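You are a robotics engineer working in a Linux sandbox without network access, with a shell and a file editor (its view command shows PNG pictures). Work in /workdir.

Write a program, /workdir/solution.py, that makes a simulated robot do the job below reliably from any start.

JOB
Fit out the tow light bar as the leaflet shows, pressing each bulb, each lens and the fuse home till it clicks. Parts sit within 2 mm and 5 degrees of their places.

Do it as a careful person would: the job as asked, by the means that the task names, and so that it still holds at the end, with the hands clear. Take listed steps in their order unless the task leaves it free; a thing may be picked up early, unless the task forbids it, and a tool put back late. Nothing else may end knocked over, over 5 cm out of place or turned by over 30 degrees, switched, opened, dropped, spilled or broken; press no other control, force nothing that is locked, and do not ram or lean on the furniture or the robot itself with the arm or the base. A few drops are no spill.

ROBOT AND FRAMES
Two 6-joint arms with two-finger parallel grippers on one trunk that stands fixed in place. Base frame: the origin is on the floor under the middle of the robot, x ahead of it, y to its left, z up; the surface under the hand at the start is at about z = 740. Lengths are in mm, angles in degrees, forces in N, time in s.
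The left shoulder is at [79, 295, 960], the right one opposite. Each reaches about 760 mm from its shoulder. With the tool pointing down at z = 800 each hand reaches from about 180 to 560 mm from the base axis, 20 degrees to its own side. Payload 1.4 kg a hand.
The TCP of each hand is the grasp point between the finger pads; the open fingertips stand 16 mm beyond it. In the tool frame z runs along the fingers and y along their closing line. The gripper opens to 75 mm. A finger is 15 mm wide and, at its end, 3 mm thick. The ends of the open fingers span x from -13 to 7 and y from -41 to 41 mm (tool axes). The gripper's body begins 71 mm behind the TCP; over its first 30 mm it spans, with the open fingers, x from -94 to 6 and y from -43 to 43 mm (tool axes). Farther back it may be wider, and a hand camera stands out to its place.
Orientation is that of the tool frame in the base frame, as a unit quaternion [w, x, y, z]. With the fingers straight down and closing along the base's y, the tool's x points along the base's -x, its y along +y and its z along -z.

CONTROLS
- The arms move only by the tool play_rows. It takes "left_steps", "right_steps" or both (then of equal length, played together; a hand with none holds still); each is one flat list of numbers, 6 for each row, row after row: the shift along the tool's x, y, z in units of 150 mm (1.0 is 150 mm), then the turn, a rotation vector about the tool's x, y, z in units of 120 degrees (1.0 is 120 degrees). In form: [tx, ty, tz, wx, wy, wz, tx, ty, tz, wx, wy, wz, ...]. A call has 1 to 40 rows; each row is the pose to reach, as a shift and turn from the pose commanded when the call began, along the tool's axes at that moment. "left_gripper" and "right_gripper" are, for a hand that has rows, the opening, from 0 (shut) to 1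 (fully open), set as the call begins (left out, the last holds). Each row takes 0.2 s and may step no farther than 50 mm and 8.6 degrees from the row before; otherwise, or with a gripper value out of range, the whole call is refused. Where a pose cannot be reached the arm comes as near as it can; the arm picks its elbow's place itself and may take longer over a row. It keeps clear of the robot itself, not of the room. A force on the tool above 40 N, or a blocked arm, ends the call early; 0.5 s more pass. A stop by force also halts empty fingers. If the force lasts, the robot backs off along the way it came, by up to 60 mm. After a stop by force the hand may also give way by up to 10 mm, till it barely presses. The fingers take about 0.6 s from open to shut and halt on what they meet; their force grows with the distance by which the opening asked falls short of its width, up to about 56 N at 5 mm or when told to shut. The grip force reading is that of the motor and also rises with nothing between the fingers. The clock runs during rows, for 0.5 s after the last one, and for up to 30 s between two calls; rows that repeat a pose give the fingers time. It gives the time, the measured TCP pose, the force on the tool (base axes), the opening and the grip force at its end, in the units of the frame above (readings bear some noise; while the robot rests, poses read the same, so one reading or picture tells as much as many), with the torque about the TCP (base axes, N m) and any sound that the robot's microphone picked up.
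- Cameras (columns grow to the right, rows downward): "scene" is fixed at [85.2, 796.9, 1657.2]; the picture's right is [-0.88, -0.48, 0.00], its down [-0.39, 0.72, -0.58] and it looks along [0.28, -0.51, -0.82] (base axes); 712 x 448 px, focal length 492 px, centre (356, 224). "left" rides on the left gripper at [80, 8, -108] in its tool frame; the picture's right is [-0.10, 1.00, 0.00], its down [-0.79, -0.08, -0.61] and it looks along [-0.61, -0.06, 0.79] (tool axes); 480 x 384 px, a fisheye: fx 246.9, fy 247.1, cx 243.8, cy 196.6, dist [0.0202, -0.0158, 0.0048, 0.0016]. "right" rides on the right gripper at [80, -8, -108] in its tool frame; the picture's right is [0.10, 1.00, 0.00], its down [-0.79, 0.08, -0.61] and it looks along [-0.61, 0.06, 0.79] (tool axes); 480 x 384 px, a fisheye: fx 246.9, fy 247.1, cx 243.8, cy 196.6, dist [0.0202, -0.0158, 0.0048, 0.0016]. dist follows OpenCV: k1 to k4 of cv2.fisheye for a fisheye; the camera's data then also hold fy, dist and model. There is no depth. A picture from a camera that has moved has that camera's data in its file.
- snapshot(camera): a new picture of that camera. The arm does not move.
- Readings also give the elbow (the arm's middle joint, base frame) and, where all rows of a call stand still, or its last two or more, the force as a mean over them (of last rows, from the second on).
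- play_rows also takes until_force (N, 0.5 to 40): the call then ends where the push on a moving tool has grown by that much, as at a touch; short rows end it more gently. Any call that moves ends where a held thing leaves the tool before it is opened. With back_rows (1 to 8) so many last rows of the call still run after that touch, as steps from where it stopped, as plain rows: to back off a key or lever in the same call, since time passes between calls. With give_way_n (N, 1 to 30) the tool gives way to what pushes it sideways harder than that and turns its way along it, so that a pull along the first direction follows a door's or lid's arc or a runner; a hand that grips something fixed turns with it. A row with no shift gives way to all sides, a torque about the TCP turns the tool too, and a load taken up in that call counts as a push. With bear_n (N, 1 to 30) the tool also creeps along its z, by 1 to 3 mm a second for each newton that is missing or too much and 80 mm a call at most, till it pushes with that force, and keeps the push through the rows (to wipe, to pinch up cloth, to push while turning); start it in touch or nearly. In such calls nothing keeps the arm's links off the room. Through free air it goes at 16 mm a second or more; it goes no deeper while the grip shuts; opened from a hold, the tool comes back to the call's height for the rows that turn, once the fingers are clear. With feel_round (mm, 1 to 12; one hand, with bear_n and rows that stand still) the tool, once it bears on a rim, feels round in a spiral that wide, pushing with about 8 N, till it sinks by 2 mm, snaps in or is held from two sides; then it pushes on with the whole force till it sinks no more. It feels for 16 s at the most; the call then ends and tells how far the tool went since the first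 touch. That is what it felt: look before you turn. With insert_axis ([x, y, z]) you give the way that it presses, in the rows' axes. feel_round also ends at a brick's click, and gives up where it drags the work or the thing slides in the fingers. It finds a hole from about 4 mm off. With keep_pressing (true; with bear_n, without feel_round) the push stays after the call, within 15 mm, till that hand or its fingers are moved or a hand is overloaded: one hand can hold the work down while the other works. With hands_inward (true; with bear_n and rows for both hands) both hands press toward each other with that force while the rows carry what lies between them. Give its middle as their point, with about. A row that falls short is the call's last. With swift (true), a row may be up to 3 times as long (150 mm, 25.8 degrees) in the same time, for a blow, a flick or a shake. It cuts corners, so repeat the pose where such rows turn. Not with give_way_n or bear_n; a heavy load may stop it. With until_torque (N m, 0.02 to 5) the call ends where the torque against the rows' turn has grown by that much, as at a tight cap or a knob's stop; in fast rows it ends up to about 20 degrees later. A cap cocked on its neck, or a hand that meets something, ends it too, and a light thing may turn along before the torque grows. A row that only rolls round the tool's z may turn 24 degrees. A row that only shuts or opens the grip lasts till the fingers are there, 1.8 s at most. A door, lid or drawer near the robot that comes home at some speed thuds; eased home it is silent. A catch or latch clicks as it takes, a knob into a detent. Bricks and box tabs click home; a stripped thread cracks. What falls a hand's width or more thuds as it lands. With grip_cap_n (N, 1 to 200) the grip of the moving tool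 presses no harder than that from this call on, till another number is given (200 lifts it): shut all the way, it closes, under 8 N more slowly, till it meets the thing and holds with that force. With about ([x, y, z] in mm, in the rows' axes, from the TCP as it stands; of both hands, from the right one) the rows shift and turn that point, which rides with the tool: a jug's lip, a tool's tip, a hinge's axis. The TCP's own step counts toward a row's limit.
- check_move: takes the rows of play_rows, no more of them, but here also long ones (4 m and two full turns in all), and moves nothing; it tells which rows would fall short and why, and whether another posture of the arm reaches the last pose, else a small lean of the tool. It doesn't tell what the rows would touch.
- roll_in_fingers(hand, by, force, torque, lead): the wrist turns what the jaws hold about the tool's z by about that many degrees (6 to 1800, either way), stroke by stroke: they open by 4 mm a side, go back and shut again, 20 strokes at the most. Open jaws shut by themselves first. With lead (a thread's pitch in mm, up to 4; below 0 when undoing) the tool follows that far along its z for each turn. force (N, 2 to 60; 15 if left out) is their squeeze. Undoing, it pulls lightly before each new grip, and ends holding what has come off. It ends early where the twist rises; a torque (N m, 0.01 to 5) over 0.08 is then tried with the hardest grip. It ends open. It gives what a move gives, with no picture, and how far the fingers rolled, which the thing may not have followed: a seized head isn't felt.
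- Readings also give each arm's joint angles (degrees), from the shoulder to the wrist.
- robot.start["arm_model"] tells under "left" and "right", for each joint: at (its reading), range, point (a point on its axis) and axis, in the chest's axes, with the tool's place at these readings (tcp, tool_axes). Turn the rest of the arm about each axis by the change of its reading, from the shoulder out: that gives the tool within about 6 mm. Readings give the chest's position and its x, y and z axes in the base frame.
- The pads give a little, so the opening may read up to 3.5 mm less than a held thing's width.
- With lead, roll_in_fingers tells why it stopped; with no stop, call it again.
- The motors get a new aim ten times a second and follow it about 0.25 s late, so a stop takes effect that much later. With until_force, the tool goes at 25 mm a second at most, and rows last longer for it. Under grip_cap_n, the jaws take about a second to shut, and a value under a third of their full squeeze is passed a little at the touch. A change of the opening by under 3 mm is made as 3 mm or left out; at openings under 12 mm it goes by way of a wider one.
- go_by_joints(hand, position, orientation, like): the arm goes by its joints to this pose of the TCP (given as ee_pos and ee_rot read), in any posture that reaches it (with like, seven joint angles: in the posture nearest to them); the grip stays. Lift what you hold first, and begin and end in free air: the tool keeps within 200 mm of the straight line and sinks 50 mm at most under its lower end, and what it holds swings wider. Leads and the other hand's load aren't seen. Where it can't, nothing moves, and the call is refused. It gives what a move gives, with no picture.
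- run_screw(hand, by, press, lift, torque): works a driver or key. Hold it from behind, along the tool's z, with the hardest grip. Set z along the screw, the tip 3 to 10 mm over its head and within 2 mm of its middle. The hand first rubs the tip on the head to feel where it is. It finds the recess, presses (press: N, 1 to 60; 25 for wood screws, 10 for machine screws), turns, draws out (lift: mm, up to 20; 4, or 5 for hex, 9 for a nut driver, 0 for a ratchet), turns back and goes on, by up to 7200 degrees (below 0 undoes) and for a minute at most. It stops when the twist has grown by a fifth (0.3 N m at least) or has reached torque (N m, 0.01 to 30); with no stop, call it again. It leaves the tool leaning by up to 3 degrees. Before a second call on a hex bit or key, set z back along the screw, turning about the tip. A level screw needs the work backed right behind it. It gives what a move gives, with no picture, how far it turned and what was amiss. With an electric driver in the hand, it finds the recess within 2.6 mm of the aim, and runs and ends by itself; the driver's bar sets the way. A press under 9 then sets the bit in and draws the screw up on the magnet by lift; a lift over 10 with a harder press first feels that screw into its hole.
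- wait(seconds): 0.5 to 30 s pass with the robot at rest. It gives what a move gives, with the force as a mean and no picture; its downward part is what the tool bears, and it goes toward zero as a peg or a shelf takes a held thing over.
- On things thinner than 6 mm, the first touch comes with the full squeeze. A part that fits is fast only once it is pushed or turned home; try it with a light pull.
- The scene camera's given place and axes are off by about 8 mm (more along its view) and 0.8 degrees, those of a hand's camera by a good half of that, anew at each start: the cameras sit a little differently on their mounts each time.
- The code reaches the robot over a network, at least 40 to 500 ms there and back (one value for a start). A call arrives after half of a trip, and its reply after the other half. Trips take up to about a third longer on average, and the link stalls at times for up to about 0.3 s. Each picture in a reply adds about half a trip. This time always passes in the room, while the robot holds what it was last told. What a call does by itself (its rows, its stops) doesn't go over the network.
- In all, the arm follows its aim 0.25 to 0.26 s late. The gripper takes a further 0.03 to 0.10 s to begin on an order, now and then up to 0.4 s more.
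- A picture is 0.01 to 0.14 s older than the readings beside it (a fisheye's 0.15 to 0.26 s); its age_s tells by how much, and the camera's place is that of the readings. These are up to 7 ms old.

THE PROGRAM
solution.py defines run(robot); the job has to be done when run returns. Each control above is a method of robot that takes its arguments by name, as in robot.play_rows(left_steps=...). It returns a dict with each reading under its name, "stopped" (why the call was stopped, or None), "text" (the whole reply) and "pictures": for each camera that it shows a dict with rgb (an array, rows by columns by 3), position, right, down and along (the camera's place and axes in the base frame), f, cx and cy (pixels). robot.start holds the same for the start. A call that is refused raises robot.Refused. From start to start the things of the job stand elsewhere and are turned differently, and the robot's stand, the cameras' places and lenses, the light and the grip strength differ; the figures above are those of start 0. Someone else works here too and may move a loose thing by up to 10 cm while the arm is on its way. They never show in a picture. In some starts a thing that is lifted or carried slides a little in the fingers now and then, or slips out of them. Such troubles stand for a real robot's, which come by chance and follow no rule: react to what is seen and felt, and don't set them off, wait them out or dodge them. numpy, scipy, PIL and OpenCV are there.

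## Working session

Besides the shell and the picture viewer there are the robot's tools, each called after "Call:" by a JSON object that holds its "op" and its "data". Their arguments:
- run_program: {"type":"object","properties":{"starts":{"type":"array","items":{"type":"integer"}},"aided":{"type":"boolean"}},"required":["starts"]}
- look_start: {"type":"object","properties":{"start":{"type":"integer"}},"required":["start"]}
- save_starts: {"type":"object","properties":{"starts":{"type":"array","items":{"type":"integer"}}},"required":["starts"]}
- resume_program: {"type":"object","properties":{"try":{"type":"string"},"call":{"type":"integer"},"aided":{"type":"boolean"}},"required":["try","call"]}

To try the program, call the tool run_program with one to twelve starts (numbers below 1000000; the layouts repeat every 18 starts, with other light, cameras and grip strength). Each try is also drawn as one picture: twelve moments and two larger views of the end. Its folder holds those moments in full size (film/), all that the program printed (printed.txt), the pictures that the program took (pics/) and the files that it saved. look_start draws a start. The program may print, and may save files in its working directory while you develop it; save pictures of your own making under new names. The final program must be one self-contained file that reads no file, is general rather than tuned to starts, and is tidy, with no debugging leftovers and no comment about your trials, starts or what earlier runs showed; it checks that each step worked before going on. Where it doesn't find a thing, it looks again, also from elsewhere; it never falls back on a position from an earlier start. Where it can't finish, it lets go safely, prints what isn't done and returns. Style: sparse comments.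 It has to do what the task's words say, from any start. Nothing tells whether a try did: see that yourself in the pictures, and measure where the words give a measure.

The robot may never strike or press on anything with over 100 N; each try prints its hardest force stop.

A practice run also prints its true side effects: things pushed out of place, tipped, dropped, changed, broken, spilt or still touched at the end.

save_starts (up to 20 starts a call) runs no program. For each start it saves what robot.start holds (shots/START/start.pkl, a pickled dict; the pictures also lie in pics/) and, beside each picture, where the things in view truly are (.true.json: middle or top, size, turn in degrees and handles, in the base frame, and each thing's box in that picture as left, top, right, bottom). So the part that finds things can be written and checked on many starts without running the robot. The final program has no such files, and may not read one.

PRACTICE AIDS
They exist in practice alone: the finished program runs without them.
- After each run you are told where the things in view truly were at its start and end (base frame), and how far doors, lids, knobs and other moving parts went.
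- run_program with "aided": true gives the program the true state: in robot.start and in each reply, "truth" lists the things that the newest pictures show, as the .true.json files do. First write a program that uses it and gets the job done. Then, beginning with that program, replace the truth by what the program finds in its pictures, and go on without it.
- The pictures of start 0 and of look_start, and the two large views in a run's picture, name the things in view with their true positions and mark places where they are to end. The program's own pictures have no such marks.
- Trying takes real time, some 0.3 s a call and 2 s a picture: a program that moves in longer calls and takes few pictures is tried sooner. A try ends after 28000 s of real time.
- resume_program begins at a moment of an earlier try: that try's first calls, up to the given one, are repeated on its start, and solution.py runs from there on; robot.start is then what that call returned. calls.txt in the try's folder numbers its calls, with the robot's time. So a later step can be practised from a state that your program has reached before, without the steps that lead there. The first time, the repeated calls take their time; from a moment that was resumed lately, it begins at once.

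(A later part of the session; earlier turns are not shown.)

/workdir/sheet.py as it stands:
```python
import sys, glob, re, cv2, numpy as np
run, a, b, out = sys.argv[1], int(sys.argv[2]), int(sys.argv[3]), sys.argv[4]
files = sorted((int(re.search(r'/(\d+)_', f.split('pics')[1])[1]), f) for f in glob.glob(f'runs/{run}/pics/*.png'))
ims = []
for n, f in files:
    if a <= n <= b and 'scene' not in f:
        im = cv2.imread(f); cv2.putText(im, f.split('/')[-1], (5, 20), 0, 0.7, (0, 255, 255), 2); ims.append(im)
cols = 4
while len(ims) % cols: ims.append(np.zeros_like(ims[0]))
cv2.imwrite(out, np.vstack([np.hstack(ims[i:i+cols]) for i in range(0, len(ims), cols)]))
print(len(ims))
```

```bash
cd /workdir; cat src/k_job.py
```

```text
# ----------------------------------------------------------------- the job

PARKED_SWIVEL = 65 * DEG
CLEAR_OF_RING = RING_Z + 9.0
SLIPPED = 3.5
PIVOT_SLACK = 1.0, 0.3, 0.05, 0.1, 0.15, 0.1


def note(*words):
    pass


def report(trouble):
    print("Setback:", trouble)


class Job:
    def __init__(self, robot):
        self.arms = [Arm(robot, "left"), Arm(robot, "right")]
        self.scene = Scene(self.arms[0].model.robot_base())
        self.random = np.random.default_rng(1)
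        self.planner = Planner(self.arms, self.scene, self.random)
        self.steps = leaflet_steps()
        self.place = np.zeros(3)    # where the part being handled was last known to be
        self.clicks = 0             # those heard before it came to the bar

    # Getting about

    def other(self, arm):
        return self.arms[arm is self.arms[0]]

    def park(self, arm):
        parked = tucked(arm.outward * PARKED_SWIVEL)
        if np.abs(arm.q - parked).max() > 8 * DEG:
            known = arm.model.sightings
            arm.follow(route(arm, self.scene, parked, arm.opening) if known else [tucked(arm.q[0]), parked])

    def go(self, arm, q, opening=FULL_OPENING):
        self.park(self.other(arm))
        waypoints = route(arm, self.scene, q, arm.opening if arm.load else max(opening, arm.opening))
        arm.follow(waypoints, opening=None if arm.load else opening)

    def look(self, arm):
        """A view, with the arm's pose corrected by the bar where that shows."""
        view = arm.look()
        solids = self.scene.parts()
        if arm.load:
            solids += [Solid(arm.pose @ arm.load.pose, *body) for body in arm.load.kind.bodies]
        fit = fit_bar(view, np.eye(4), [2, 2, 2, 0.005, 0.005, 0.005], (5, 3, 2, 1.5), solids)
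        note("bar", fit.hits, fit.share, apply(fit.pose, arm.pose[None, :3, 3])[0] - arm.pose[:3, 3])
        if fit.hits > 40 and fit.share > 0.4:
            view.pose = inv(fit.pose) @ view.pose
            arm.model.learn(arm.q, view.pose, fit.information)
            arm.fix = view.pose @ inv(arm.model.tool(arm.q) @ arm.model.mount())
        return view

    # Finding things

    def sight_bar(self, arm, views):
        """Looks for the bar with an arm whose errors are not yet known; a fit that may be a socket off is not learnt."""
        view, other = arm.look(), self.other(arm)
        views.append(view)
        placed = bool(arm.model.sightings or other.model.sightings)

        def score(fit):
            return np.log1p(fit.hits) - placed * ((fit.pose @ arm.pose - arm.pose)[1, 3] / 100) ** 2

        rival, fit = sorted(search_bar(view), key=score)[-2:]
        note("sight", arm.side, fit.hits, fit.share, rival.hits, (fit.pose @ arm.pose - arm.pose)[:3, 3])
        if fit.hits < 80 or fit.share < 0.45:
            return False
        if score(fit) > score(rival) + 0.14:
            arm.model.learn(arm.q, inv(fit.pose) @ view.pose, fit.information)
        elif not placed:
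            arm.model.guess = shift(*(inv(fit.pose) @ arm.pose - arm.pose)[:2, 3]) @ arm.model.guess
        if not other.model.sightings:
            self.scene.robot_base = arm.model.robot_base()
            other.model.guess = self.scene.robot_base @ other.model.base
        return True

    def calibrate(self, arm, views, enough, most):
        for _ in range(most):
            if len(arm.model.sightings) < enough:
                known = [arm.q] + [sighting[0] for sighting in arm.model.sightings]
                self.go(arm, Lookouts(arm, self.scene, self.random).for_bar(known))
                if not arm.model.mount_known:
                    arm.model.learn_mount(arm.snapshot(), arm.opening)
                self.sight_bar(arm, views)

    def find_bar(self, views):
        """Gives the arm that first makes sure of where the bar is."""
        for swivel, arm in itertools.product((-20, 10, -50, -35, -5, 30), self.arms):
            self.park(self.other(arm))
            arm.follow([tucked(arm.q[0]), tucked(arm.outward * swivel * DEG)], opening=FULL_OPENING)
            arm.model.learn_mount(arm.snapshot(), arm.opening)
            if self.sight_bar(arm, views):
                self.calibrate(arm, views, 1, 4)
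            if arm.model.sightings:
                return arm
        raise Trouble("the bar is not in sight")

    def survey(self, arm, points, views, most):
        for q in Lookouts(arm, self.scene, self.random).covering(points, views, most):
            self.go(arm, q)
            views.append(self.look(arm))

    def own_side(self, arm):
        points = np.vstack([table_grid(35.0, 8).reshape(-1, 3), corners((-58, 50), range(-280, 231, 12), (8,))])
        return points[(points[:, 0] < 240) & (arm.outward * (points[:, 1] - self.scene.robot_base[1, 3]) > -40)]

    def begin(self):
        for arm in self.arms:
            arm.model.learn_mount(arm.robot.start["pictures"][arm.side], arm.opening)
        views = []
        first = self.find_bar(views)
        for arm in first, self.other(first):
            self.calibrate(arm, views, 7, 16)
            if len(arm.model.sightings) < 3:
                raise Trouble(f"the {arm.side} camera does not make out the bar")
            for view in views:
                view.pose = view.arm.model.tool(view.q) @ view.arm.model.mount()
            self.survey(arm, self.own_side(arm), views, 7)
        self.scene.robot_base = np.mean([arm.model.robot_base() for arm in self.arms], axis=0)
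        self.scene.place_furniture(views)
        self.scene.update(views)
        if any(len(self.planner.candidates(slots)) < len(slots) for slots in self.steps):
            self.search()
        return True

    def search(self):
        views = []
        for arm in self.arms:
            self.survey(arm, self.own_side(arm), views, 9)
        self.scene.place_furniture(views)
        self.scene.update(views)

    def inspect(self, arm, place, radius, most):
        views = []
        self.survey(arm, np.r_[place[:2], 8] + np.vstack([circle(r, 12) for r in (radius, radius / 2)]), views, most)
        self.scene.update(views)

    # Taking and putting down

    def check_load(self, arm, view=None, touched=False):
        """Makes sure that the part is still held, and sees how; a touch may have pivoted it between the pads."""
        load = arm.load
        self.place = (arm.pose @ load.pose)[:3, 3]
        if arm.opening < 0.6 * load.kind.width:
            arm.load = None
            raise Trouble(f"lost the {load.kind.name}")
        if view is not None:
            view, pose = copy.copy(view), inv(SIGHT) @ load.pose
            view.pose = inv(SIGHT) @ arm.model.mount()
            score, pose = match(view, pose, load.kind.details(view, pose), load.kind.slack, self.random)
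            note("held", (SIGHT @ pose)[:3, 3] - load.place, untwist(SIGHT @ pose @ inv(load.pose))[3:] / DEG)
            load.pose = SIGHT @ pose
            for angle in (-30, 30) if touched and load.kind.sideways else ():
                guess = frame(rot([0, angle * DEG, 0]) @ pose[:3, :3], pose[:3, 3])
                rival, guess = match(view, guess, load.kind.details(view, guess), [PIVOT_SLACK], self.random)
                note(" pivot", angle, rival - score)
                if rival > score + 8:
                    load.pose = SIGHT @ guess
                    raise Trouble(f"the {load.kind.name} has turned in the fingers")

    def hover(self, move):
        """Comes over the part, and sees that it lies as planned and has room round it."""
        arm, part, scene = move.arm, move.part, self.scene

        def clearance():
            tools = np.array([shift(z=rise) @ part.pose @ move.grip for rise in RISES])
            return room(tools, arm.balls(move.opening), scene.obstacles(but=part)).min()

        planned, least = part.pose, min(clearance(), 5) - 4
        above = arm.model.joints(shift(z=HOVER) @ planned @ move.grip)
        self.go(arm, above)
        scene.update([self.look(arm)])
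        note("hover", part.belief, 100 * part.clarity)
        if part in scene.loose and part.clarity < 0.2 and not part.on_bar:
            self.inspect(arm, part.place, 25, 2)
            self.go(arm, above)
            self.look(arm)
            if part in scene.loose and not part.clarity and part.belief < 0.8:
                scene.loose.remove(part)
        if part not in scene.loose or norm((part.pose - planned)[:3, 3]) > 15:
            raise Trouble(f"the {part.kind.name} is no longer there")
        note("take", (part.pose - planned)[:3, 3], part.belief, 100 * part.clarity)
        if clearance() < least:
            raise Trouble(f"no room to take the {part.kind.name} this way")

    def descend(self, arm, tool, allowance=4.0):
        for height, within in ((28, 1.5), (0, 0.9)):
            arm.glide(shift(z=height) @ tool, 8.0)
            arm.settle(shift(z=height) @ tool, within)
        note("at", (arm.pose - tool)[:3, 3])
        if norm((arm.pose - tool)[:3, 3]) > allowance:
            raise Trouble("the fingers do not get round the part")

    def take(self, move):
        arm, part = move.arm, move.part
        tool = part.pose @ move.grip
        arm.glide(shift(z=HOVER - 10) @ tool, opening=move.opening)
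        self.descend(arm, tool, 4.0 if move.slot else 6.5)
        arm.grip(0, 7, grip_cap_n=part.kind.squeeze)
        note("width", arm.opening)
        if not move.width - 5 < arm.opening < (move.width + 2 if move.slot else move.opening - 4):
            raise Trouble(f"the {part.kind.name} is not between the fingers as it should be")
        held = inv(arm.pose) @ part.pose
        held[1, 3] = inv(move.grip)[1, 3]
        self.scene.loose.remove(part)
        arm.load = Part(part.kind, held)
        arm.rise(30)
        self.check_load(arm, arm.look() if move.slot else None)
        arm.glide(shift(z=HOVER) @ tool)

    def nudge(self, move):
        """Draws a far cup nearer, or tips a standing fuse over, by a stroke of the shut fingers."""
        start, end = move.part.pose @ move.grip, move.goal @ move.grip
        if move.part.kind in STANDING:
            start, end = (shift(z=9) @ start @ shift(y=aside) for aside in (-18, 10))
        for tool in shift(z=HOVER - 20) @ start, start, end, shift(z=HOVER - 10) @ end:
            move.arm.glide(tool, 6.0, opening=PRESS_OPENING)
        self.scene.loose.remove(move.part)

    def release(self, arm):
        """Lets go of the load, and leaves it upward."""
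        self.check_load(arm)
        arm.relax()
        arm.grip(arm.opening + 2 * FINGER_GAP + 2)
        arm.load = None
        arm.rise(HOVER - 5)

    def set_down(self, move):
        arm, kind = move.arm, move.arm.load.kind
        tool = move.goal @ inv(arm.load.pose)
        self.go(arm, arm.model.joints(shift(z=HOVER) @ tool))
        self.check_load(arm)
        view = self.look(arm)
        view.cover(kind.hull, arm.pose @ arm.load.pose, 8)
        self.scene.update([view])
        if room(tool[None], arm.balls(move.opening), self.scene.obstacles())[0] < 2:
            raise Trouble("the spot is taken")
        arm.glide(shift(z=12) @ tool)
        arm.glide(tool, 4.0)
        arm.settle(tool, 1.5, 2)
        self.release(arm)
        if move.goal[2, 2] > np.cos(kind.lying) + 0.5:
            kind = kind.righted
        self.scene.loose.append(Part(kind, kind.resting(*move.goal[:2, 3], np.arctan2(*move.goal[1::-1, 2])), 1.0))
        arm.grip(FULL_OPENING)
        self.scene.update([self.look(arm)])

    # Fitting

    def lower(self, move, offset):
        """Lowers the load at an offset from its slot till it is deep enough or held up. Gives the way of its foot."""
        arm, slot = move.arm, move.slot
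        fingers = hand_balls(arm.opening, arm.model.mount())[:len(FINGER_POINTS), :3]
        depth = max(slot.home + slot.drop, CLEAR_OF_RING - apply(move.tool_at(0), fingers)[:, 2].min())
        arm.glide(shift(*offset) @ move.tool_at(slot.mouth + 6), 5.0)
        arm.settle(shift(*offset) @ move.tool_at(slot.mouth + 4), 0.7)
        trail = [arm.foot]
        while len(trail) < 15 and trail[-1][2] > depth + 1.5:
            if trail[-1][2] < slot.mouth - 3:
                offset = (trail[-1] - slot.place)[:2]
            arm.reach(shift(*offset) @ move.tool_at(max(trail[-1][2] - 4, depth - 1)), 2.0)
            trail.append(arm.foot)
            note(" step", offset, arm.foot - slot.place * (1, 1, 0), arm.force)
            if arm.force[2] > slot.touch and trail[-1][2] > trail[-2][2] - 2:
                break
        return np.array(trail), trail[-1][2] <= depth + 1.5 and norm((trail[-1] - slot.place)[:2]) < 8

    def insert(self, move):
        """Feels for the slot's mouth by touches, each where the mouth most likely is, and lets go once the load is in."""
        arm, slot = move.arm, move.slot
        self.go(arm, arm.model.joints(move.tool_at(slot.home + HOVER)))
        if slot.kind.width < 50:
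            arm.glide(move.tool_at(slot.mouth + 18))
        self.check_load(arm, self.look(arm))
        if slot.kind.width > 50:
            arm.settle(move.tool_at(slot.home + 55), 1.5)
        offsets = np.array(list(itertools.product(np.arange(-6, 6.1, 0.5), repeat=2)))
        odds = (1 + (norm(offsets, axis=1) / 2.2) ** 2 + (offsets @ arm.pose[:2, 1] / 2.2) ** 2) ** -2

        def nearness(points):
            return np.exp(-0.5 * (norm(offsets[:, None] - points, axis=-1).min(axis=1) / 1.1) ** 2)

        for tries_left in range(9, -1, -1):
            offset = offsets[np.argmax(odds)] * (tries_left > 0)
            held, (trail, deep) = arm.load.place, self.lower(move, offset)
            if slot.holds(arm.foot) and (slot.kind in (CUP, BULB) or not deep):
                self.check_load(arm, arm.look(), touched=True)
                deep = norm(arm.load.place - held) < SLIPPED and (arm.pose @ arm.load.pose)[2, 2] > np.cos(6 * DEG)
            if deep and (norm(arm.force) >= slot.drag or not tries_left):
                note("end", arm.foot - slot.place * (1, 1, 0), arm.force[2])
                return self.release(arm)
            note("touch", offset, arm.foot - slot.place * (1, 1, 0), arm.force[2])
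            contacts = trail[trail[:, 2] < max(trail[-1, 2], slot.mouth) + 1] - slot.place
            odds *= (1 - 0.9 * nearness(contacts[:, :2])) * (1 - 0.4 * nearness(offset[None]))
            arm.glide(shift(z=slot.mouth + 12 - trail[-1, 2]) @ arm.pose, 6.0, 0.0)
            self.check_load(arm, arm.look(), touched=True)
            if norm(arm.load.place - held) > SLIPPED:
                raise Trouble(f"the {slot.kind.name} has turned or slipped in the fingers")
        raise Trouble(f"{slot.name} does not go in")

    def bear_down(self, arm, tool, steer=0.0):
        """Pushes straight down from a pose, harder and harder till something clicks, steering against any drift."""
        point, aside = tool[:3] @ np.r_[PRESS_POINT, 1], np.zeros(2)
        for force in np.arange(8, HARDEST_PRESS + 1, 4):
            gap = arm.pose[:3] @ np.r_[PRESS_POINT, 1] - point
            if self.has_clicked() or gap[2] < -18 or norm(gap[:2]) > 12:
                break
            aside -= steer * (force > 8) * gap[:2].clip(-3, 3)
            arm.press(shift(*aside, gap[2]) @ tool, point, force)
            note(" press", force, arm.pose[:3] @ np.r_[PRESS_POINT, 1] - point, arm.force, self.has_clicked())

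    def press_top(self, part, last):
        """Presses a bulb or lens home with the fingertips. Tells whether it was there."""
        arm, tool = self.planner.pressing(part, last, PRESS_OPENING, 0, range(0, 360, 10))
        self.go(arm, arm.model.joints(shift(z=40) @ tool), PRESS_OPENING)
        self.look(arm)
        arm.glide(shift(z=16) @ tool)
        arm.settle(shift(z=12) @ tool, 1.2, 2)
        arm.reach(shift(z=-12) @ tool, 4.0)
        height = float((arm.pose - tool)[2] @ np.r_[PRESS_POINT, 1])
        note("contact", arm.side, np.arccos(-tool[2, 2]) / DEG, (arm.pose - tool)[:3] @ np.r_[PRESS_POINT, 1], arm.force[2])
        if -5 < height < 14:
            self.bear_down(arm, tool, 0.8 * (part.kind is BULB))
        arm.relax()
        arm.rise(HOVER - 20)
        return height > -5

    def press_held(self, part, last):
        """Takes the fuse anew from above and presses it home. Tells whether it was there.

        If it has tipped over in its holder, the second, deeper hold on its faces stands it up.
        """
        for depth, headings in ((5, (0, 90, 180, 270)), (11, (90, 270))):
            arm, tool = self.planner.pressing(part, last, HOLD_OPENING, depth, headings)
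            self.go(arm, arm.model.joints(shift(z=50) @ tool), HOLD_OPENING)
            self.look(arm)
            self.descend(arm, tool)
            arm.grip(0, 7, grip_cap_n=HOLD_SQUEEZE)
            there = any(abs(arm.opening - width) < 3 for width in (FUSE.width, FUSE_ON_EDGE.width))
            note("contact", arm.side, np.arccos(-tool[2, 2]) / DEG, (arm.pose - tool)[:3] @ np.r_[PRESS_POINT, 1], arm.opening)
            if there:
                self.bear_down(arm, tool)
            arm.relax()
            arm.grip(arm.opening + 2 * FINGER_GAP + 2)
            arm.rise(HOVER - 20)
            if there:
                return True
        return False

    def has_clicked(self):
        return sum(arm.clicks for arm in self.arms) > self.clicks

    def find_cup(self, part, arm):
        """Sees whether a cup is on the socket, and how it sits."""
        socket, sigmas = part.place * (1, 1, 0), [(1, 1, 1, 0.03, 0.03, 0.01), (2.5, 2.5, 2.5, 0.15, 0.15, 0.01)]
        cocked = part.pose @ spin(np.arange(0, 360, 60) * DEG) @ shift(6, 0, 8) @ frame(rot([0, 25 * DEG, 0]))
        for _ in range(2):
            view = self.look(arm)
            score, pose = match(view, part.pose, CUP.details(view, part.pose), sigmas, self.random)
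            rival, tipped = max((match(view, guess, CUP.details(view, guess), sigmas[1:], self.random) for guess in cocked),
                                key=lambda result: result[0])
            note("seated", pose[:3, 3] - part.place, rival - score, dark_share(view, socket, 0.5), np.arccos(pose[2, 2]) / DEG)
            if rival > score + 5 and dark_share(view, socket, 0.5) > 0.2:
                part.pose = tipped
                return True
            if dark_share(view, socket, 0.3) > 0.1:
                if pose[2, 3] > part.place[2] + 4 or pose[2, 2] < np.cos(8 * DEG):
                    part.pose = pose
                return True
            for q in Lookouts(arm, self.scene, self.random).covering(part.place + circle(20, 12), [], 1):
                self.go(arm, q)
        return False

    def finish(self, slot, arm):
        """Sees to it that what was left at a slot is home; if it is not, it counts as loose again."""
        part = Part(slot.kind, slot.pose, 1.5)
        self.scene.fitted.append(part)
        for _ in range(2):
            part.pose = slot.pose
            there = self.attempt({CUP: self.find_cup, FUSE: self.press_held}.get(slot.kind, self.press_top), part, arm)
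            if there and np.allclose(part.pose, slot.pose) if slot.kind is CUP else self.has_clicked():
                return True
            if there is False:
                break
            self.planner.mishaps.append(copy.copy(part))
        self.scene.fitted.remove(part)
        if there is not False:
            self.scene.loose.append(part)
        report(f"{slot.name} is not home")
        self.scene.expect_fallen(slot.kind)
        self.attempt(self.inspect, arm, slot.place, 110, 3)
        return False

    # The work

    def carry(self, move):
        """Tells whether the part has gone to its goal."""
        self.place = move.part.place
        self.hover(move)
        if move.part.kind in STANDING or not move.width:
            self.nudge(move)
            return False
        self.take(move)
        (self.insert if move.slot else self.set_down)(move)
        return True

    def get_clear(self, arm):
        """Frees the hand after trouble. A part that is down in a slot, or stuck, is left where it is."""
        arm.relax()
        if arm.load:
            self.check_load(arm)
            if any(slot.holds(arm.foot) for slot in self.steps[0]):
                self.release(arm)
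        elif arm.opening < FULL_OPENING - 6 and arm.pose[2, 3] < 75:
            arm.grip(arm.opening + 2 * FINGER_GAP)
        for _ in range(4):
            higher = shift(z=min(30, 135 - arm.pose[2, 3])) @ arm.pose
            if arm.pose[2, 3] < 110 and joint_room(arm.joints(higher)) > -3 * DEG:
                arm.reach(higher, 8.0)
        if arm.load:
            self.check_load(arm, arm.look())
            self.set_down(self.planner.laying(arm))

    def attempt(self, step, *arguments):
        """Gives what the step gives; after trouble, None, with both hands empty and clear."""
        try:
            return step(*arguments)
        except Trouble as trouble:
            report(trouble)
        for arm in self.arms:
            for tries_left in range(4, -1, -1):
                try:
                    self.get_clear(arm)
                    break
                except Trouble as trouble:
                    report(trouble)
                    if not tries_left:
                        raise

    def advance(self):
        """Makes one move, and tells whether it filled a slot."""
        slots, move = self.steps[0], self.planner.next_move(self.steps)
        if move.part is None:
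            report(f"no {slots[0].kind.name} is in sight and in reach")
            self.scene.expect_fallen(slots[0].kind)
            self.attempt(self.search)
            return False
        note("MOVE", move.part.kind.name, move.part.place, move.arm.side, move.cost, move.slot.name if move.slot else move.goal[:3, 3], np.arccos(-(move.goal @ move.grip)[2, 2]) / DEG)
        self.clicks = sum(arm.clicks for arm in self.arms)
        carried = self.attempt(self.carry, move)
        if not carried:
            self.planner.mishaps.append(copy.copy(move.part))
        if not carried and move.part not in self.scene.loose:
            self.scene.expect_fallen(move.part.kind)
        for slot in slots:
            if norm((slot.place - self.place)[:2]) < 15:
                if move.part in self.scene.loose:
                    self.scene.loose.remove(move.part)
                if self.finish(slot, move.arm):
                    slots.remove(slot)
                    return True
        if not carried:
            self.attempt(self.inspect, move.arm, self.place, 130, 4)
        return False

    def work(self):
        if not any(self.attempt(self.begin) for _ in range(3)):
            raise Trouble("the table could not be surveyed")
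        while self.steps:
            if not any(self.advance() for _ in range(18)):
                raise Trouble(f"no {self.steps[0][0].kind.name} could be fitted")
            self.steps = [slots for slots in self.steps if slots]


def run(robot):
    job = Job(robot)
    try:
        job.work()
        print("All parts are fitted.")
    except Trouble as trouble:
        print("Stopped:", trouble)
        print("Not fitted:", ", ".join(slot.name for slots in job.steps for slot in slots))
    for arm in job.arms:
        try:
            job.park(arm)
        except Trouble as trouble:
            print("Not parked:", trouble)
```

```bash
cd /workdir; python sheet.py 037_start501 719 880 /tmp/s501.png
```

```text
16
```

View /tmp/s501.png

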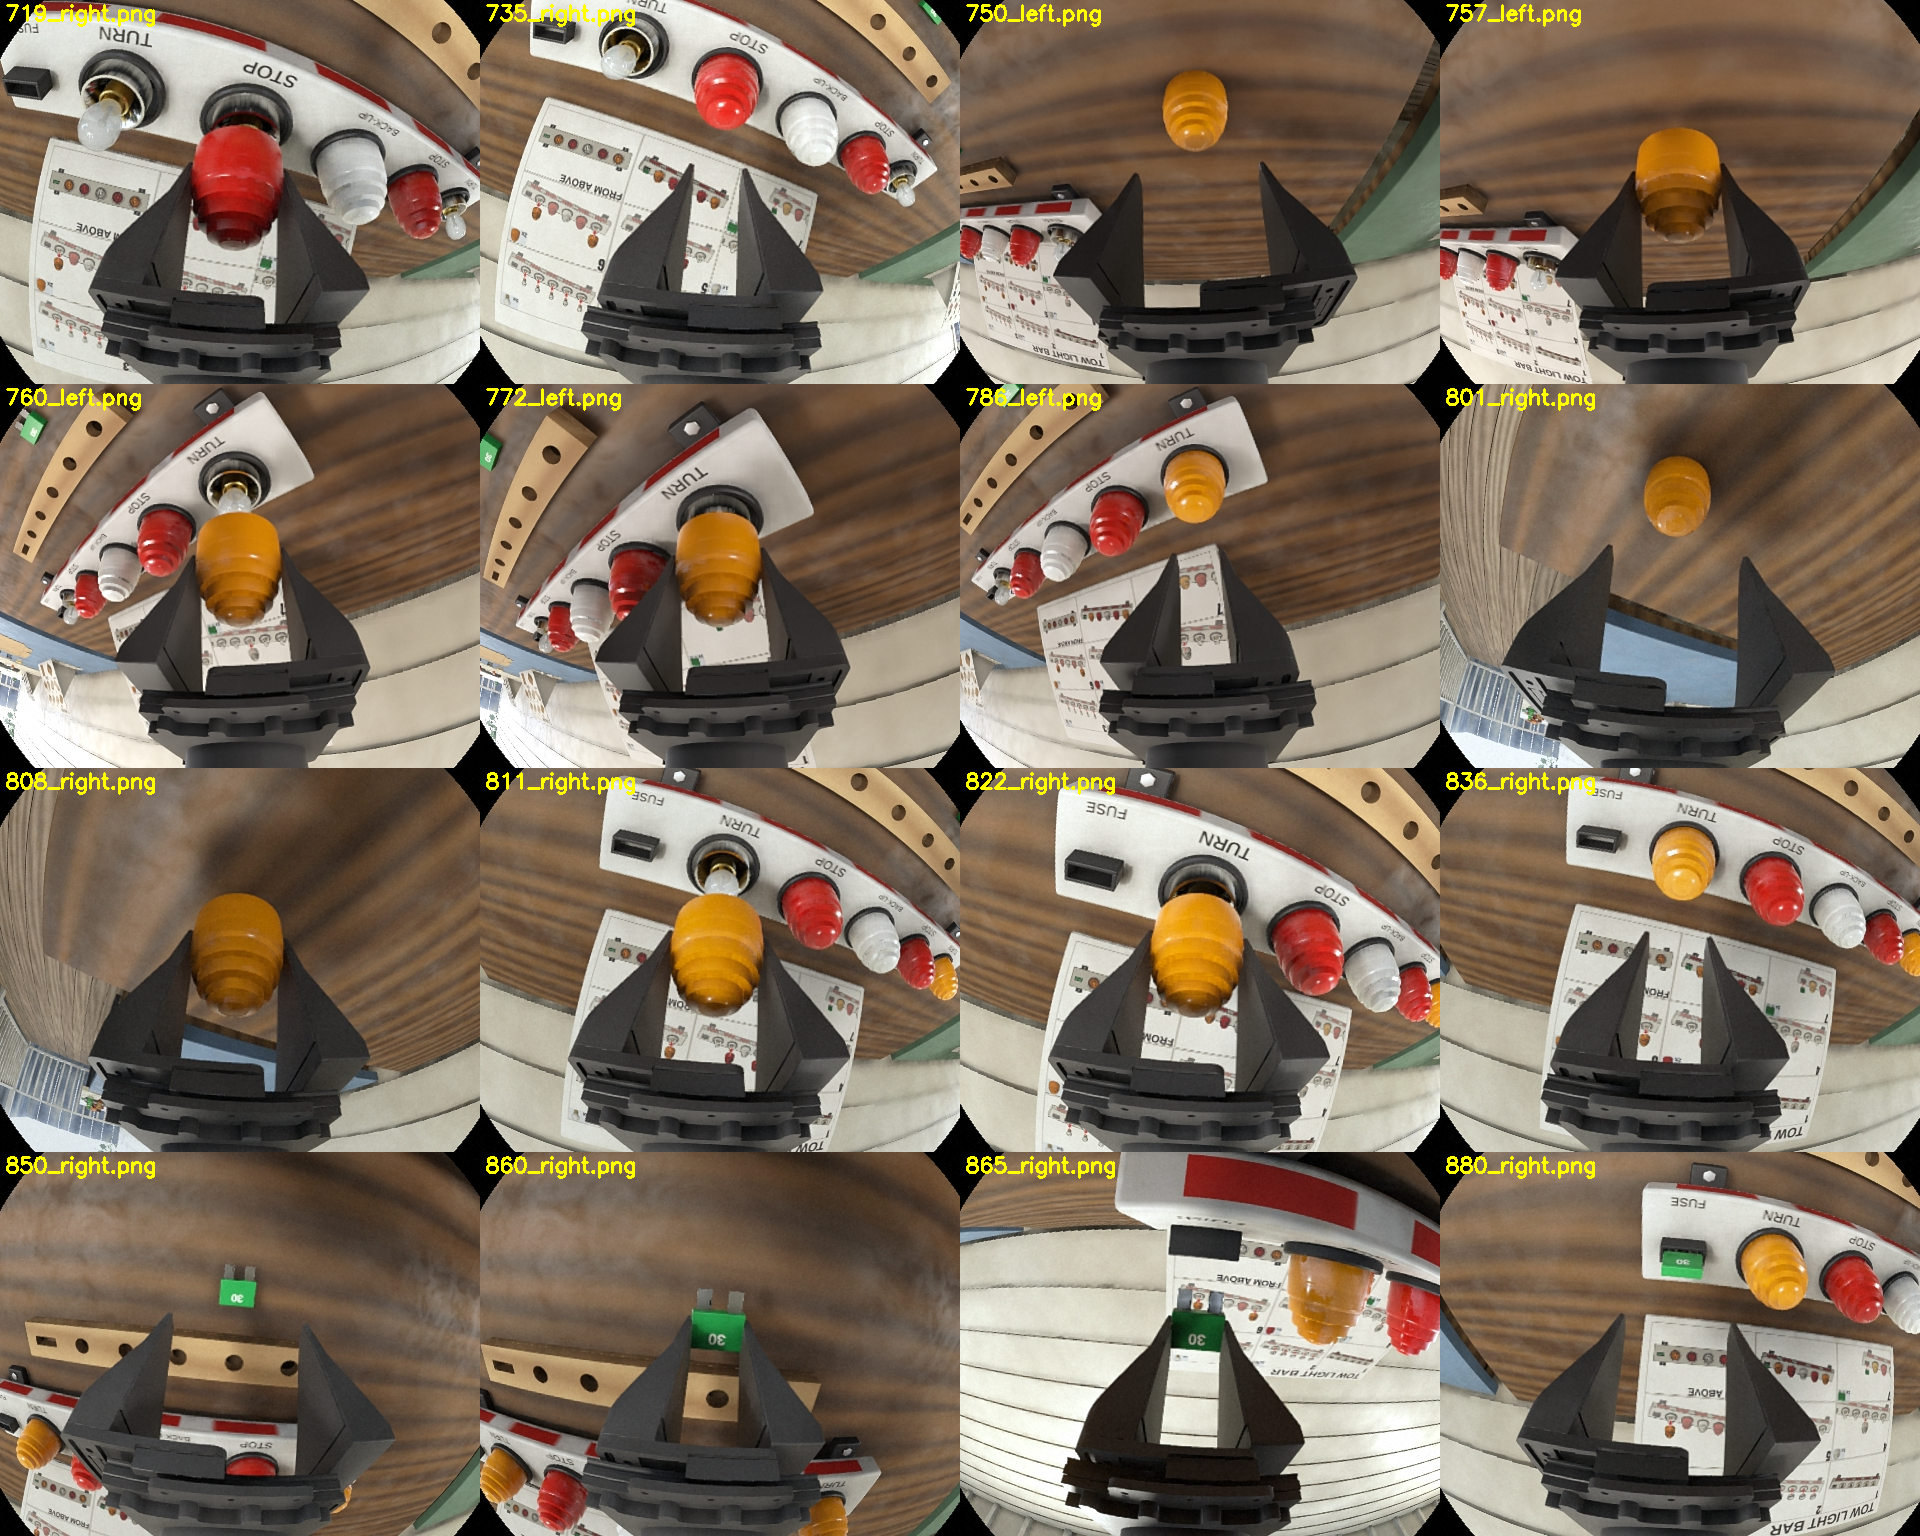

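```bash
cd /workdir; cat runs/037_start511/printed.txt; ls runs/037_start511/pics | grep png | sort -n | tail -150 | tr '\n' ' '; cat src/j_plan.py
```

```text
Setback: the red lens is no longer there
Setback: right arm: stopped in row 8 (right hand): the held thing left the tool; the commanded pose is now the measured one
Setback: lost the amber lens
Setback: no amber lens is in sight and in reach
Setback: no amber lens is in sight and in reach
Setback: no amber lens is in sight and in reach
Setback: no amber lens is in sight and in reach
Setback: no amber lens is in sight and in reach
Setback: no amber lens is in sight and in reach
Setback: no amber lens is in sight and in reach
Setback: no amber lens is in sight and in reach
Setback: no amber lens is in sight and in reach
Setback: no amber lens is in sight and in reach
Setback: no amber lens is in sight and in reach
Setback: no amber lens is in sight and in reach
Setback: no amber lens is in sight and in reach
Setback: no amber lens is in sight and in reach
Setback: no amber lens is in sight and in reach
Setback: no amber lens is in sight and in reach
Setback: no amber lens is in sight and in reach
Stopped: no amber lens could be fitted
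Not fitted: amber lens 1, fuse
1238_right.png 1240_right.png 1242_right.png 1245_right.png 1247_right.png 1249_right.png 1254_left.png 1256_left.png 1259_left.png 1261_left.png 1263_left.png 1265_left.png 1268_left.png 1271_left.png 1273_left.png 1276_right.png 1278_right.png 1280_right.png 1283_right.png 1286_right.png 1289_right.png 1291_right.png 1293_right.png 1296_right.png 1300_left.png 1302_left.png 1305_left.png 1307_left.png 1311_left.png 1313_left.png 1315_left.png 1318_left.png 1320_left.png 1323_right.png 1325_right.png 1327_right.png 1329_right.png 1332_right.png 1334_right.png 1337_right.png 1340_right.png 1343_right.png 1347_left.png 1349_left.png 1351_left.png 1353_left.png 1355_left.png 1357_left.png 1359_left.png 1362_left.png 1364_left.png 1367_right.png 1370_right.png 1372_right.png 1375_right.png 1377_right.png 1379_right.png 1381_right.png 1383_right.png 1385_right.png 1390_left.png 1392_left.png 1394_left.png 1396_left.png 1398_left.png 1400_left.png 1402_left.png 1404_left.png 1406_left.png 1410_right.png 1412_right.png 1415_right.png 1417_right.png 1419_right.png 1421_right.png 1423_right.png 1425_right.png 1427_right.png 1431_left.png 1433_left.png 1436_left.png 1438_left.png 1441_left.png 1443_left.png 1445_left.png 1447_left.png 1450_left.png 1453_right.png 1455_right.png 1458_right.png 1460_right.png 1462_right.png 1464_right.png 1466_right.png 1469_right.png 1472_right.png 1477_left.png 1479_left.png 1481_left.png 1483_left.png 1485_left.png 1488_left.png 1490_left.png 1492_left.png 1495_left.png 1498_right.png 1501_right.png 1503_right.png 1505_right.png 1508_right.png 1510_right.png 1512_right.png 1514_right.png 1516_right.png 1521_left.png 1523_left.png 1526_left.png 1528_left.png 1530_left.png 1532_left.png 1534_left.png 1536_left.png 1538_left.png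 1542_right.png 1544_right.png 1546_right.png 1549_right.png 1551_right.png 1553_right.png 1555_right.png 1557_right.png 1559_right.png 1564_left.png 1566_left.png 1568_left.png 1570_left.png 1572_left.png 1574_left.png 1577_left.png 1579_left.png 1581_left.png 1585_right.png 1587_right.png 1590_right.png 1593_right.png 1595_right.png 1598_right.png 1600_right.png 1602_right.png 1604_right.png 

# ---------------------------------------------------------------- planning

HOVER, FINGER_GAP, GRAZE = 70.0, 5.0, 5.0
RISES = 0, 10, 25, 45, HOVER    # heights at which the way down is checked
PRESS_OPENING, PRESS_POINT, HARDEST_PRESS = 5.0, np.array([3.0, 0.0, FINGERTIP]), 36.0
HOLD_OPENING, HOLD_SQUEEZE = 60.0, 52.0
DRAG = 50.0
HOOKS = np.array([frame(tool_axes(0.0, tilt * DEG), (-6, 0, -2)) @ spin(roll * DEG) @ shift(*-PRESS_POINT)
                  for tilt in (44, 48, 52, 56) for roll in (-44, -22, 0, 22, 44)])


@dataclass(eq=False)
class Slot:
    """A place on the bar, with the heights of a part's foot where it enters and where it is home."""

    kind: Kind
    place: np.ndarray
    mouth: float
    home: float
    name: str
    touch: float = 4.0      # the push that tells it from a miss
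    drop: float = 3.0       # from how far above its home the part is let go
    drag: float = 0.0       # the force which shows that its contacts have taken the part

    @property
    def pose(self):
        return shift(*self.place[:2], self.home + self.kind.foot)

    def holds(self, foot):
        return norm((foot - self.place)[:2]) < 8 and foot[2] < self.mouth - 5


def leaflet_steps():
    def at_sockets(kind, numbers, mouth, home, **more):
        return [Slot(kind, SOCKETS[n], mouth, home, f"{kind.name} {n + 1}", **more) for n in numbers]

    lenses = [at_sockets(kind, numbers, 56.0, 40.0, touch=2.5)
              for kind, numbers in ((WHITE, [2]), (RED, [1, 3]), (AMBER, [0, 4]))]
    return [at_sockets(CUP, range(5), SOCKET_TOP, BAR_TOP, touch=2.0, drop=7.0),
            at_sockets(BULB, range(5), SOCKET_TOP, 42.3), *lenses,
            [Slot(FUSE, HOLDER, HOLDER[2], 41.0, "fuse", drag=2.4)]]


@dataclass
class Move:
    cost: float
    arm: Arm = None
    part: Part = None
    grip: np.ndarray = None     # the tool in the part's frame
    width: float = 0.0
    opening: float = 0.0
    goal: np.ndarray = None
    slot: Slot = None

    def tool_at(self, height):
        """The pose of the tool that has the foot of its load at this height over the slot."""
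        return shift(z=height - self.slot.home) @ self.goal @ inv(self.arm.load.pose)


LEANS = np.arange(-60, 57, 4) * DEG     # from a kind's best


def true_grips(kind):
    """Grips square to the part's axis, by lean and by turn round that axis."""
    leaning = frame(tool_axes(0.0, kind.lean + LEANS), kind.pinches[0].along * UP) @ shift(*-np.array(kind.pad))
    return spin(np.linspace(0, 2 * np.pi, kind.spins, endpoint=False)) @ leaning[:, None]


def rough_grips(kind):
    """Grips on a part as it lies, with their widths, openings and costs."""
    rest, rows = kind.resting(0, 0), []
    for pinch in kind.pinches:
        for heading, flip, slope, short in itertools.product(pinch.headings, (0, 180), pinch.slopes, pinch.shorts):
            skew = (heading - np.median(pinch.headings)) * DEG * kind.sideways
            place = shift(*(rest @ (0, 0, pinch.along, 1))[:3]) @ spin((heading + flip) * DEG) @ shift(x=-short)
            opening = pinch.width + pinch.breadth * abs(np.sin(skew)) + 2 * FINGER_GAP
            fingers = FINGER_POINTS[:, :3] + np.outer(FINGER_POINTS[:, 3], (0, opening / 2, 0))
            cost = 2 * (pinch is not kind.pinches[0]) + (skew / 0.5) ** 2 + (short / 5) ** 2
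            for tilt in pinch.tilts:
                tool = place @ frame(rot([slope * DEG, 0, 0]) @ tool_axes(0.0, tilt * DEG)) @ shift(*-np.array(kind.pad))
                lift = np.clip(2 - apply(tool, fingers)[:, 2].min(), 0, 4)
                rows.append((inv(rest) @ shift(z=lift) @ tool, pinch.width, opening, cost))
    return [np.array(column) for column in zip(*rows)]


def strain(arm, tools, openings, solids):
    """How awkward it is to bring the open hand straight down to each of these poses; grazing is a last resort."""
    cost = np.full(tools.shape[:-2], np.inf)
    able = (tools[..., 2, 2] < -0.2) & (np.abs(tools[..., 2, 1]) < 0.6)
    able[able] = joint_room(joints_for(inv(arm.model.placed()) @ tools[able])) > -5 * DEG
    if not able.any():
        return cost
    tools, balls = tools[able], arm.balls(np.broadcast_to(openings, able.shape)[able])
    q = arm.model.joints(np.array([tools, shift(z=HOVER) @ tools]))
    limit = joint_room(q).min(axis=0) / DEG
    heights = (apply(tools, balls[..., :3])[..., 2] - balls[..., 3]).min(axis=-1)
    gap = np.where((heights > -1) & (limit > 0), 4 + 1.5 * heights, -np.inf)
    for read in arm.aim_at(q):
        to_robot = room(read, balls, robot_body(np.eye(4))) - 8
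        gap = np.where(to_robot > -1, np.minimum(gap, to_robot), -np.inf)
    for rise in RISES:
        clear = gap > -GRAZE
        gap[clear] = np.minimum(gap[clear], room(shift(z=rise) @ tools[clear], balls[clear], solids))
    awkward = (((9 - gap).clip(0) / 2.5) ** 2 + ((14 - limit).clip(0) / 5) ** 2 + (q[0, :, 4] / (30 * DEG)) ** 2
               + (q[0, :, 5] / (90 * DEG)) ** 2 + (tools[:, 2, 1] / 0.3) ** 2
               + ((q[..., 2].max(axis=0) / DEG + 35).clip(0) / 6) ** 2
               + 5 * ((-gap).clip(0) + (2 - limit).clip(0) + (0.5 - heights).clip(0)))
    cost[able] = np.where(gap > -GRAZE, awkward, np.inf)
    return cost


class Planner:
    """Chooses the next move: a part to its slot, or to a spot from which that can be done."""

    DETOUR = 8.0

    def __init__(self, arms, scene, random):
        self.arms, self.scene, self.random = arms, scene, random
        self.rough = {kind: rough_grips(kind) for kind in KINDS + FALLEN}
        self.mishaps = []

    def strains(self, part, grips, openings, more=()):
        """The cost of each grip on a part, for each arm; after mishaps the choice is left partly to chance."""
        solids = [solid for solid in [*self.scene.obstacles(but=part), *more] if solid.distance(part.place) < 280]
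        costs = np.array([strain(arm, part.pose @ grips, openings, solids) for arm in self.arms])
        return costs + sum(map(part.overlaps, self.mishaps)) * (2 + 4 * self.random.random(costs.shape))

    def spots(self, kind):
        """Free places on the table, near to where both arms reach, each in twelve turns."""
        points = table_grid(20.0, 15.0).reshape(-1, 3)
        points = points[(points[:, 0] > TABLE_X[0] + 70) & (np.abs(points[:, 1]) < 520)]
        gap = np.min([solid.distance(points) for solid in self.scene.obstacles()], axis=0)
        middle = apply(self.scene.robot_base, np.array([[330, 0, TABLE_Z]]))
        worth = np.minimum(gap, 90) - 0.12 * norm(points - middle, axis=1) - 999 * (gap < kind.width / 2 + 25)
        spots = []
        for _ in range(7):
            best = points[np.argmax(worth)]
            worth[norm(points - best, axis=1) < 90] = -np.inf
            spots.append(shift(*best[:2]) @ spin(np.arange(0, 360, 30) * DEG))
        return np.vstack(spots)

    def goals(self, kind, slots):
        """Where a part goes next, and the cost of each grip there: its slots or, if it has fallen, spots to right it on."""
        poses = self.spots(kind) @ kind.righting() if kind.righted else [shift(z=slot.drop) @ slot.pose for slot in slots]
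        grips = true_grips(kind)
        return poses, np.array([self.strains(Part(kind, pose), grips, kind.width + 2 * FINGER_GAP) for pose in poses])

    def forwarding(self, part, slots, poses, puts):
        """The best move of a part to one of its goals."""
        kind, grips = part.kind, true_grips(part.kind)
        opening = kind.width + 2 * FINGER_GAP
        takes = self.strains(part, grips, opening)
        costs = takes.min(axis=-1) + puts.min(axis=-1) + (LEANS / (20 * DEG)) ** 2
        n, arm, lean = best = np.unravel_index(np.argmin(costs), costs.shape)
        take, put = grips[lean, takes[arm, lean].argmin()], grips[lean, puts[best].argmin()]
        slot, pose = (None, poses[n]) if kind.righted else (slots[n], slots[n].pose)
        return Move(costs[best], self.arms[arm], part, take, kind.width, opening, pose @ put @ inv(take), slot)

    def shifting(self, parts, slots, goals):
        """The best move of one of the parts to a spot from which it can go on."""
        kind, moves = parts[0].kind, [Move(np.inf)]
        spots, same = self.spots(kind) @ kind.resting(0, 0), 1 if kind.sideways else 12
        onward = np.repeat([self.forwarding(Part(kind, spot), slots, *goals).cost for spot in spots[::same]], same)
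        grips, widths, openings, roughness = self.rough[kind]
        for part in parts:
            solids = self.scene.obstacles(but=part)
            for arm, take in zip(self.arms, self.strains(part, grips, openings) + roughness):
                for n in np.argsort(take)[:min(8, np.isfinite(take).sum())]:
                    costs = take[n] + 0.5 * strain(arm, spots @ grips[n], openings[n], solids) + onward.clip(0, 60)
                    moves.append(Move(costs.min() + self.DETOUR, arm, part, grips[n], widths[n], openings[n],
                                      spots[costs.argmin()]))
        return min(moves, key=lambda move: move.cost)

    def is_far(self, part):
        return all(norm((part.pose - arm.model.placed())[:2, 3]) > 665 for arm in self.arms)

    def dragging(self, cup):
        """A last resort, as it may tip the cup: draws it nearer with the shut fingertips inside it."""
        moves, solids = [Move(np.inf)], self.scene.obstacles(but=cup)
        for heading in np.arange(-80, 81, 10) * DEG:
            start = shift(*cup.place) @ spin(heading)
            way = np.outer(np.linspace(0.2, 1, 5), -DRAG * start[:3, 0])
            if min(solid.distance(cup.place + way).min() for solid in solids) > CUP.width / 2 + 4:
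                grips, moved = inv(cup.pose) @ start @ HOOKS, Part(CUP, shift(*way[-1]) @ cup.pose)
                costs = (self.strains(cup, grips, PRESS_OPENING)
                         + [strain(arm, moved.pose @ grips, PRESS_OPENING, solids) for arm in self.arms]) / 2
                arm, n = np.unravel_index(np.argmin(costs), costs.shape)
                moves.append(Move(costs.min() + 6 * self.DETOUR, self.arms[arm], cup, grips[n], 0, PRESS_OPENING, moved.pose))
        return min(moves, key=lambda move: move.cost)

    def laying(self, arm):
        """A move that puts what the arm holds back on the table."""
        kind, grip = arm.load.kind, inv(arm.load.pose)
        turns = spin(np.linspace(0, 2 * np.pi, kind.spins if kind.sideways else 1, endpoint=False))
        goals = ((self.spots(kind) @ kind.resting(0, 0))[:, None] @ turns).reshape(-1, 4, 4)
        opening = arm.opening + 2 * FINGER_GAP
        goals = np.vstack([shift(z=rise) @ goals for rise in (0, 4, 10, 20, 30)])
        costs = strain(arm, goals @ grip, opening, self.scene.obstacles()) + 9 * (goals[:, 2, 3] - kind.rest)
        if not np.isfinite(costs.min()):
            raise Trouble(f"no place to put the {kind.name} down")
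        return Move(costs.min(), arm, None, grip, arm.opening, opening, goals[costs.argmin()])

    def pressing(self, part, last, opening, depth, headings):
        """The arm and the pose with which the fingers best push on a part: with no load on the wrist."""
        top, best = part.place + (part.kind.top - depth) * UP, (np.inf, None, None)
        axes = tool_axes(np.array(headings)[:, None] * DEG, np.arange(4, 50, 4) * DEG).reshape(-1, 3, 3)
        tools = frame(axes, top) @ shift(*-PRESS_POINT)
        for arm, costs in zip(self.arms, self.strains(part, inv(part.pose) @ tools, opening)):
            for n in np.flatnonzero(np.isfinite(costs)):
                q = arm.model.joints(tools[n])
                give = HARDEST_PRESS * arm.give(q, top)
                cost = costs[n] + 2 * (arm is not last) + (norm(give[3:]) / (8 * DEG)) ** 2 + 99 * (joint_room(q - give) < 0)
                best = min(best, (cost, arm, tools[n]), key=lambda choice: choice[0])
        if best[1] is None:
            raise Trouble(f"no way to press on the {part.kind.name}")
        note("pressing", best[0], best[1].side, best[1].model.joints(best[2]) / DEG)
        return best[1:]

    def candidates(self, slots):
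        return [part for part in self.scene.loose if part.kind.upright is slots[0].kind][:len(slots)]

    def rescuing(self, steps):
        """A move that fetches a part from where the fitted parts would fence it in."""
        fence = []
        for slots in steps:
            fence += [solid for slot in slots for solid in Part(slot.kind, slot.pose).solids()]
            for part in self.candidates(slots):
                if abs(part.place[0]) < 170 and not part.on_bar:
                    grips, _, openings, roughness = self.rough[part.kind]
                    now, later = ((self.strains(part, grips, openings, more) + roughness).min() for more in ((), fence))
                    if later > now + 4:
                        return self.shifting([part], slots, self.goals(part.kind, slots))
        return Move(np.inf)

    def next_move(self, steps):
        slots = steps[0]
        parts = [part for part in self.scene.loose if part.on_bar] or self.candidates(slots)
        if not parts:
            return Move(np.inf)
        rescue = Move(np.inf) if parts[0].on_bar else self.rescuing(steps)
        if rescue.part:
            return rescue
        kind = min((part.kind for part in parts), key=lambda kind: kind.lying)
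        parts, goals = [part for part in parts if part.kind is kind], self.goals(kind, slots)
        moves = [self.forwarding(part, slots, *goals) for part in parts]
        if min(move.cost for move in moves) > self.DETOUR + 3:
            moves.append(self.shifting(parts, slots, goals))
            moves += [self.dragging(part) for part in parts if kind is CUP and self.is_far(part)]
        return min([Move(np.inf)] + moves, key=lambda move: move.cost)
```

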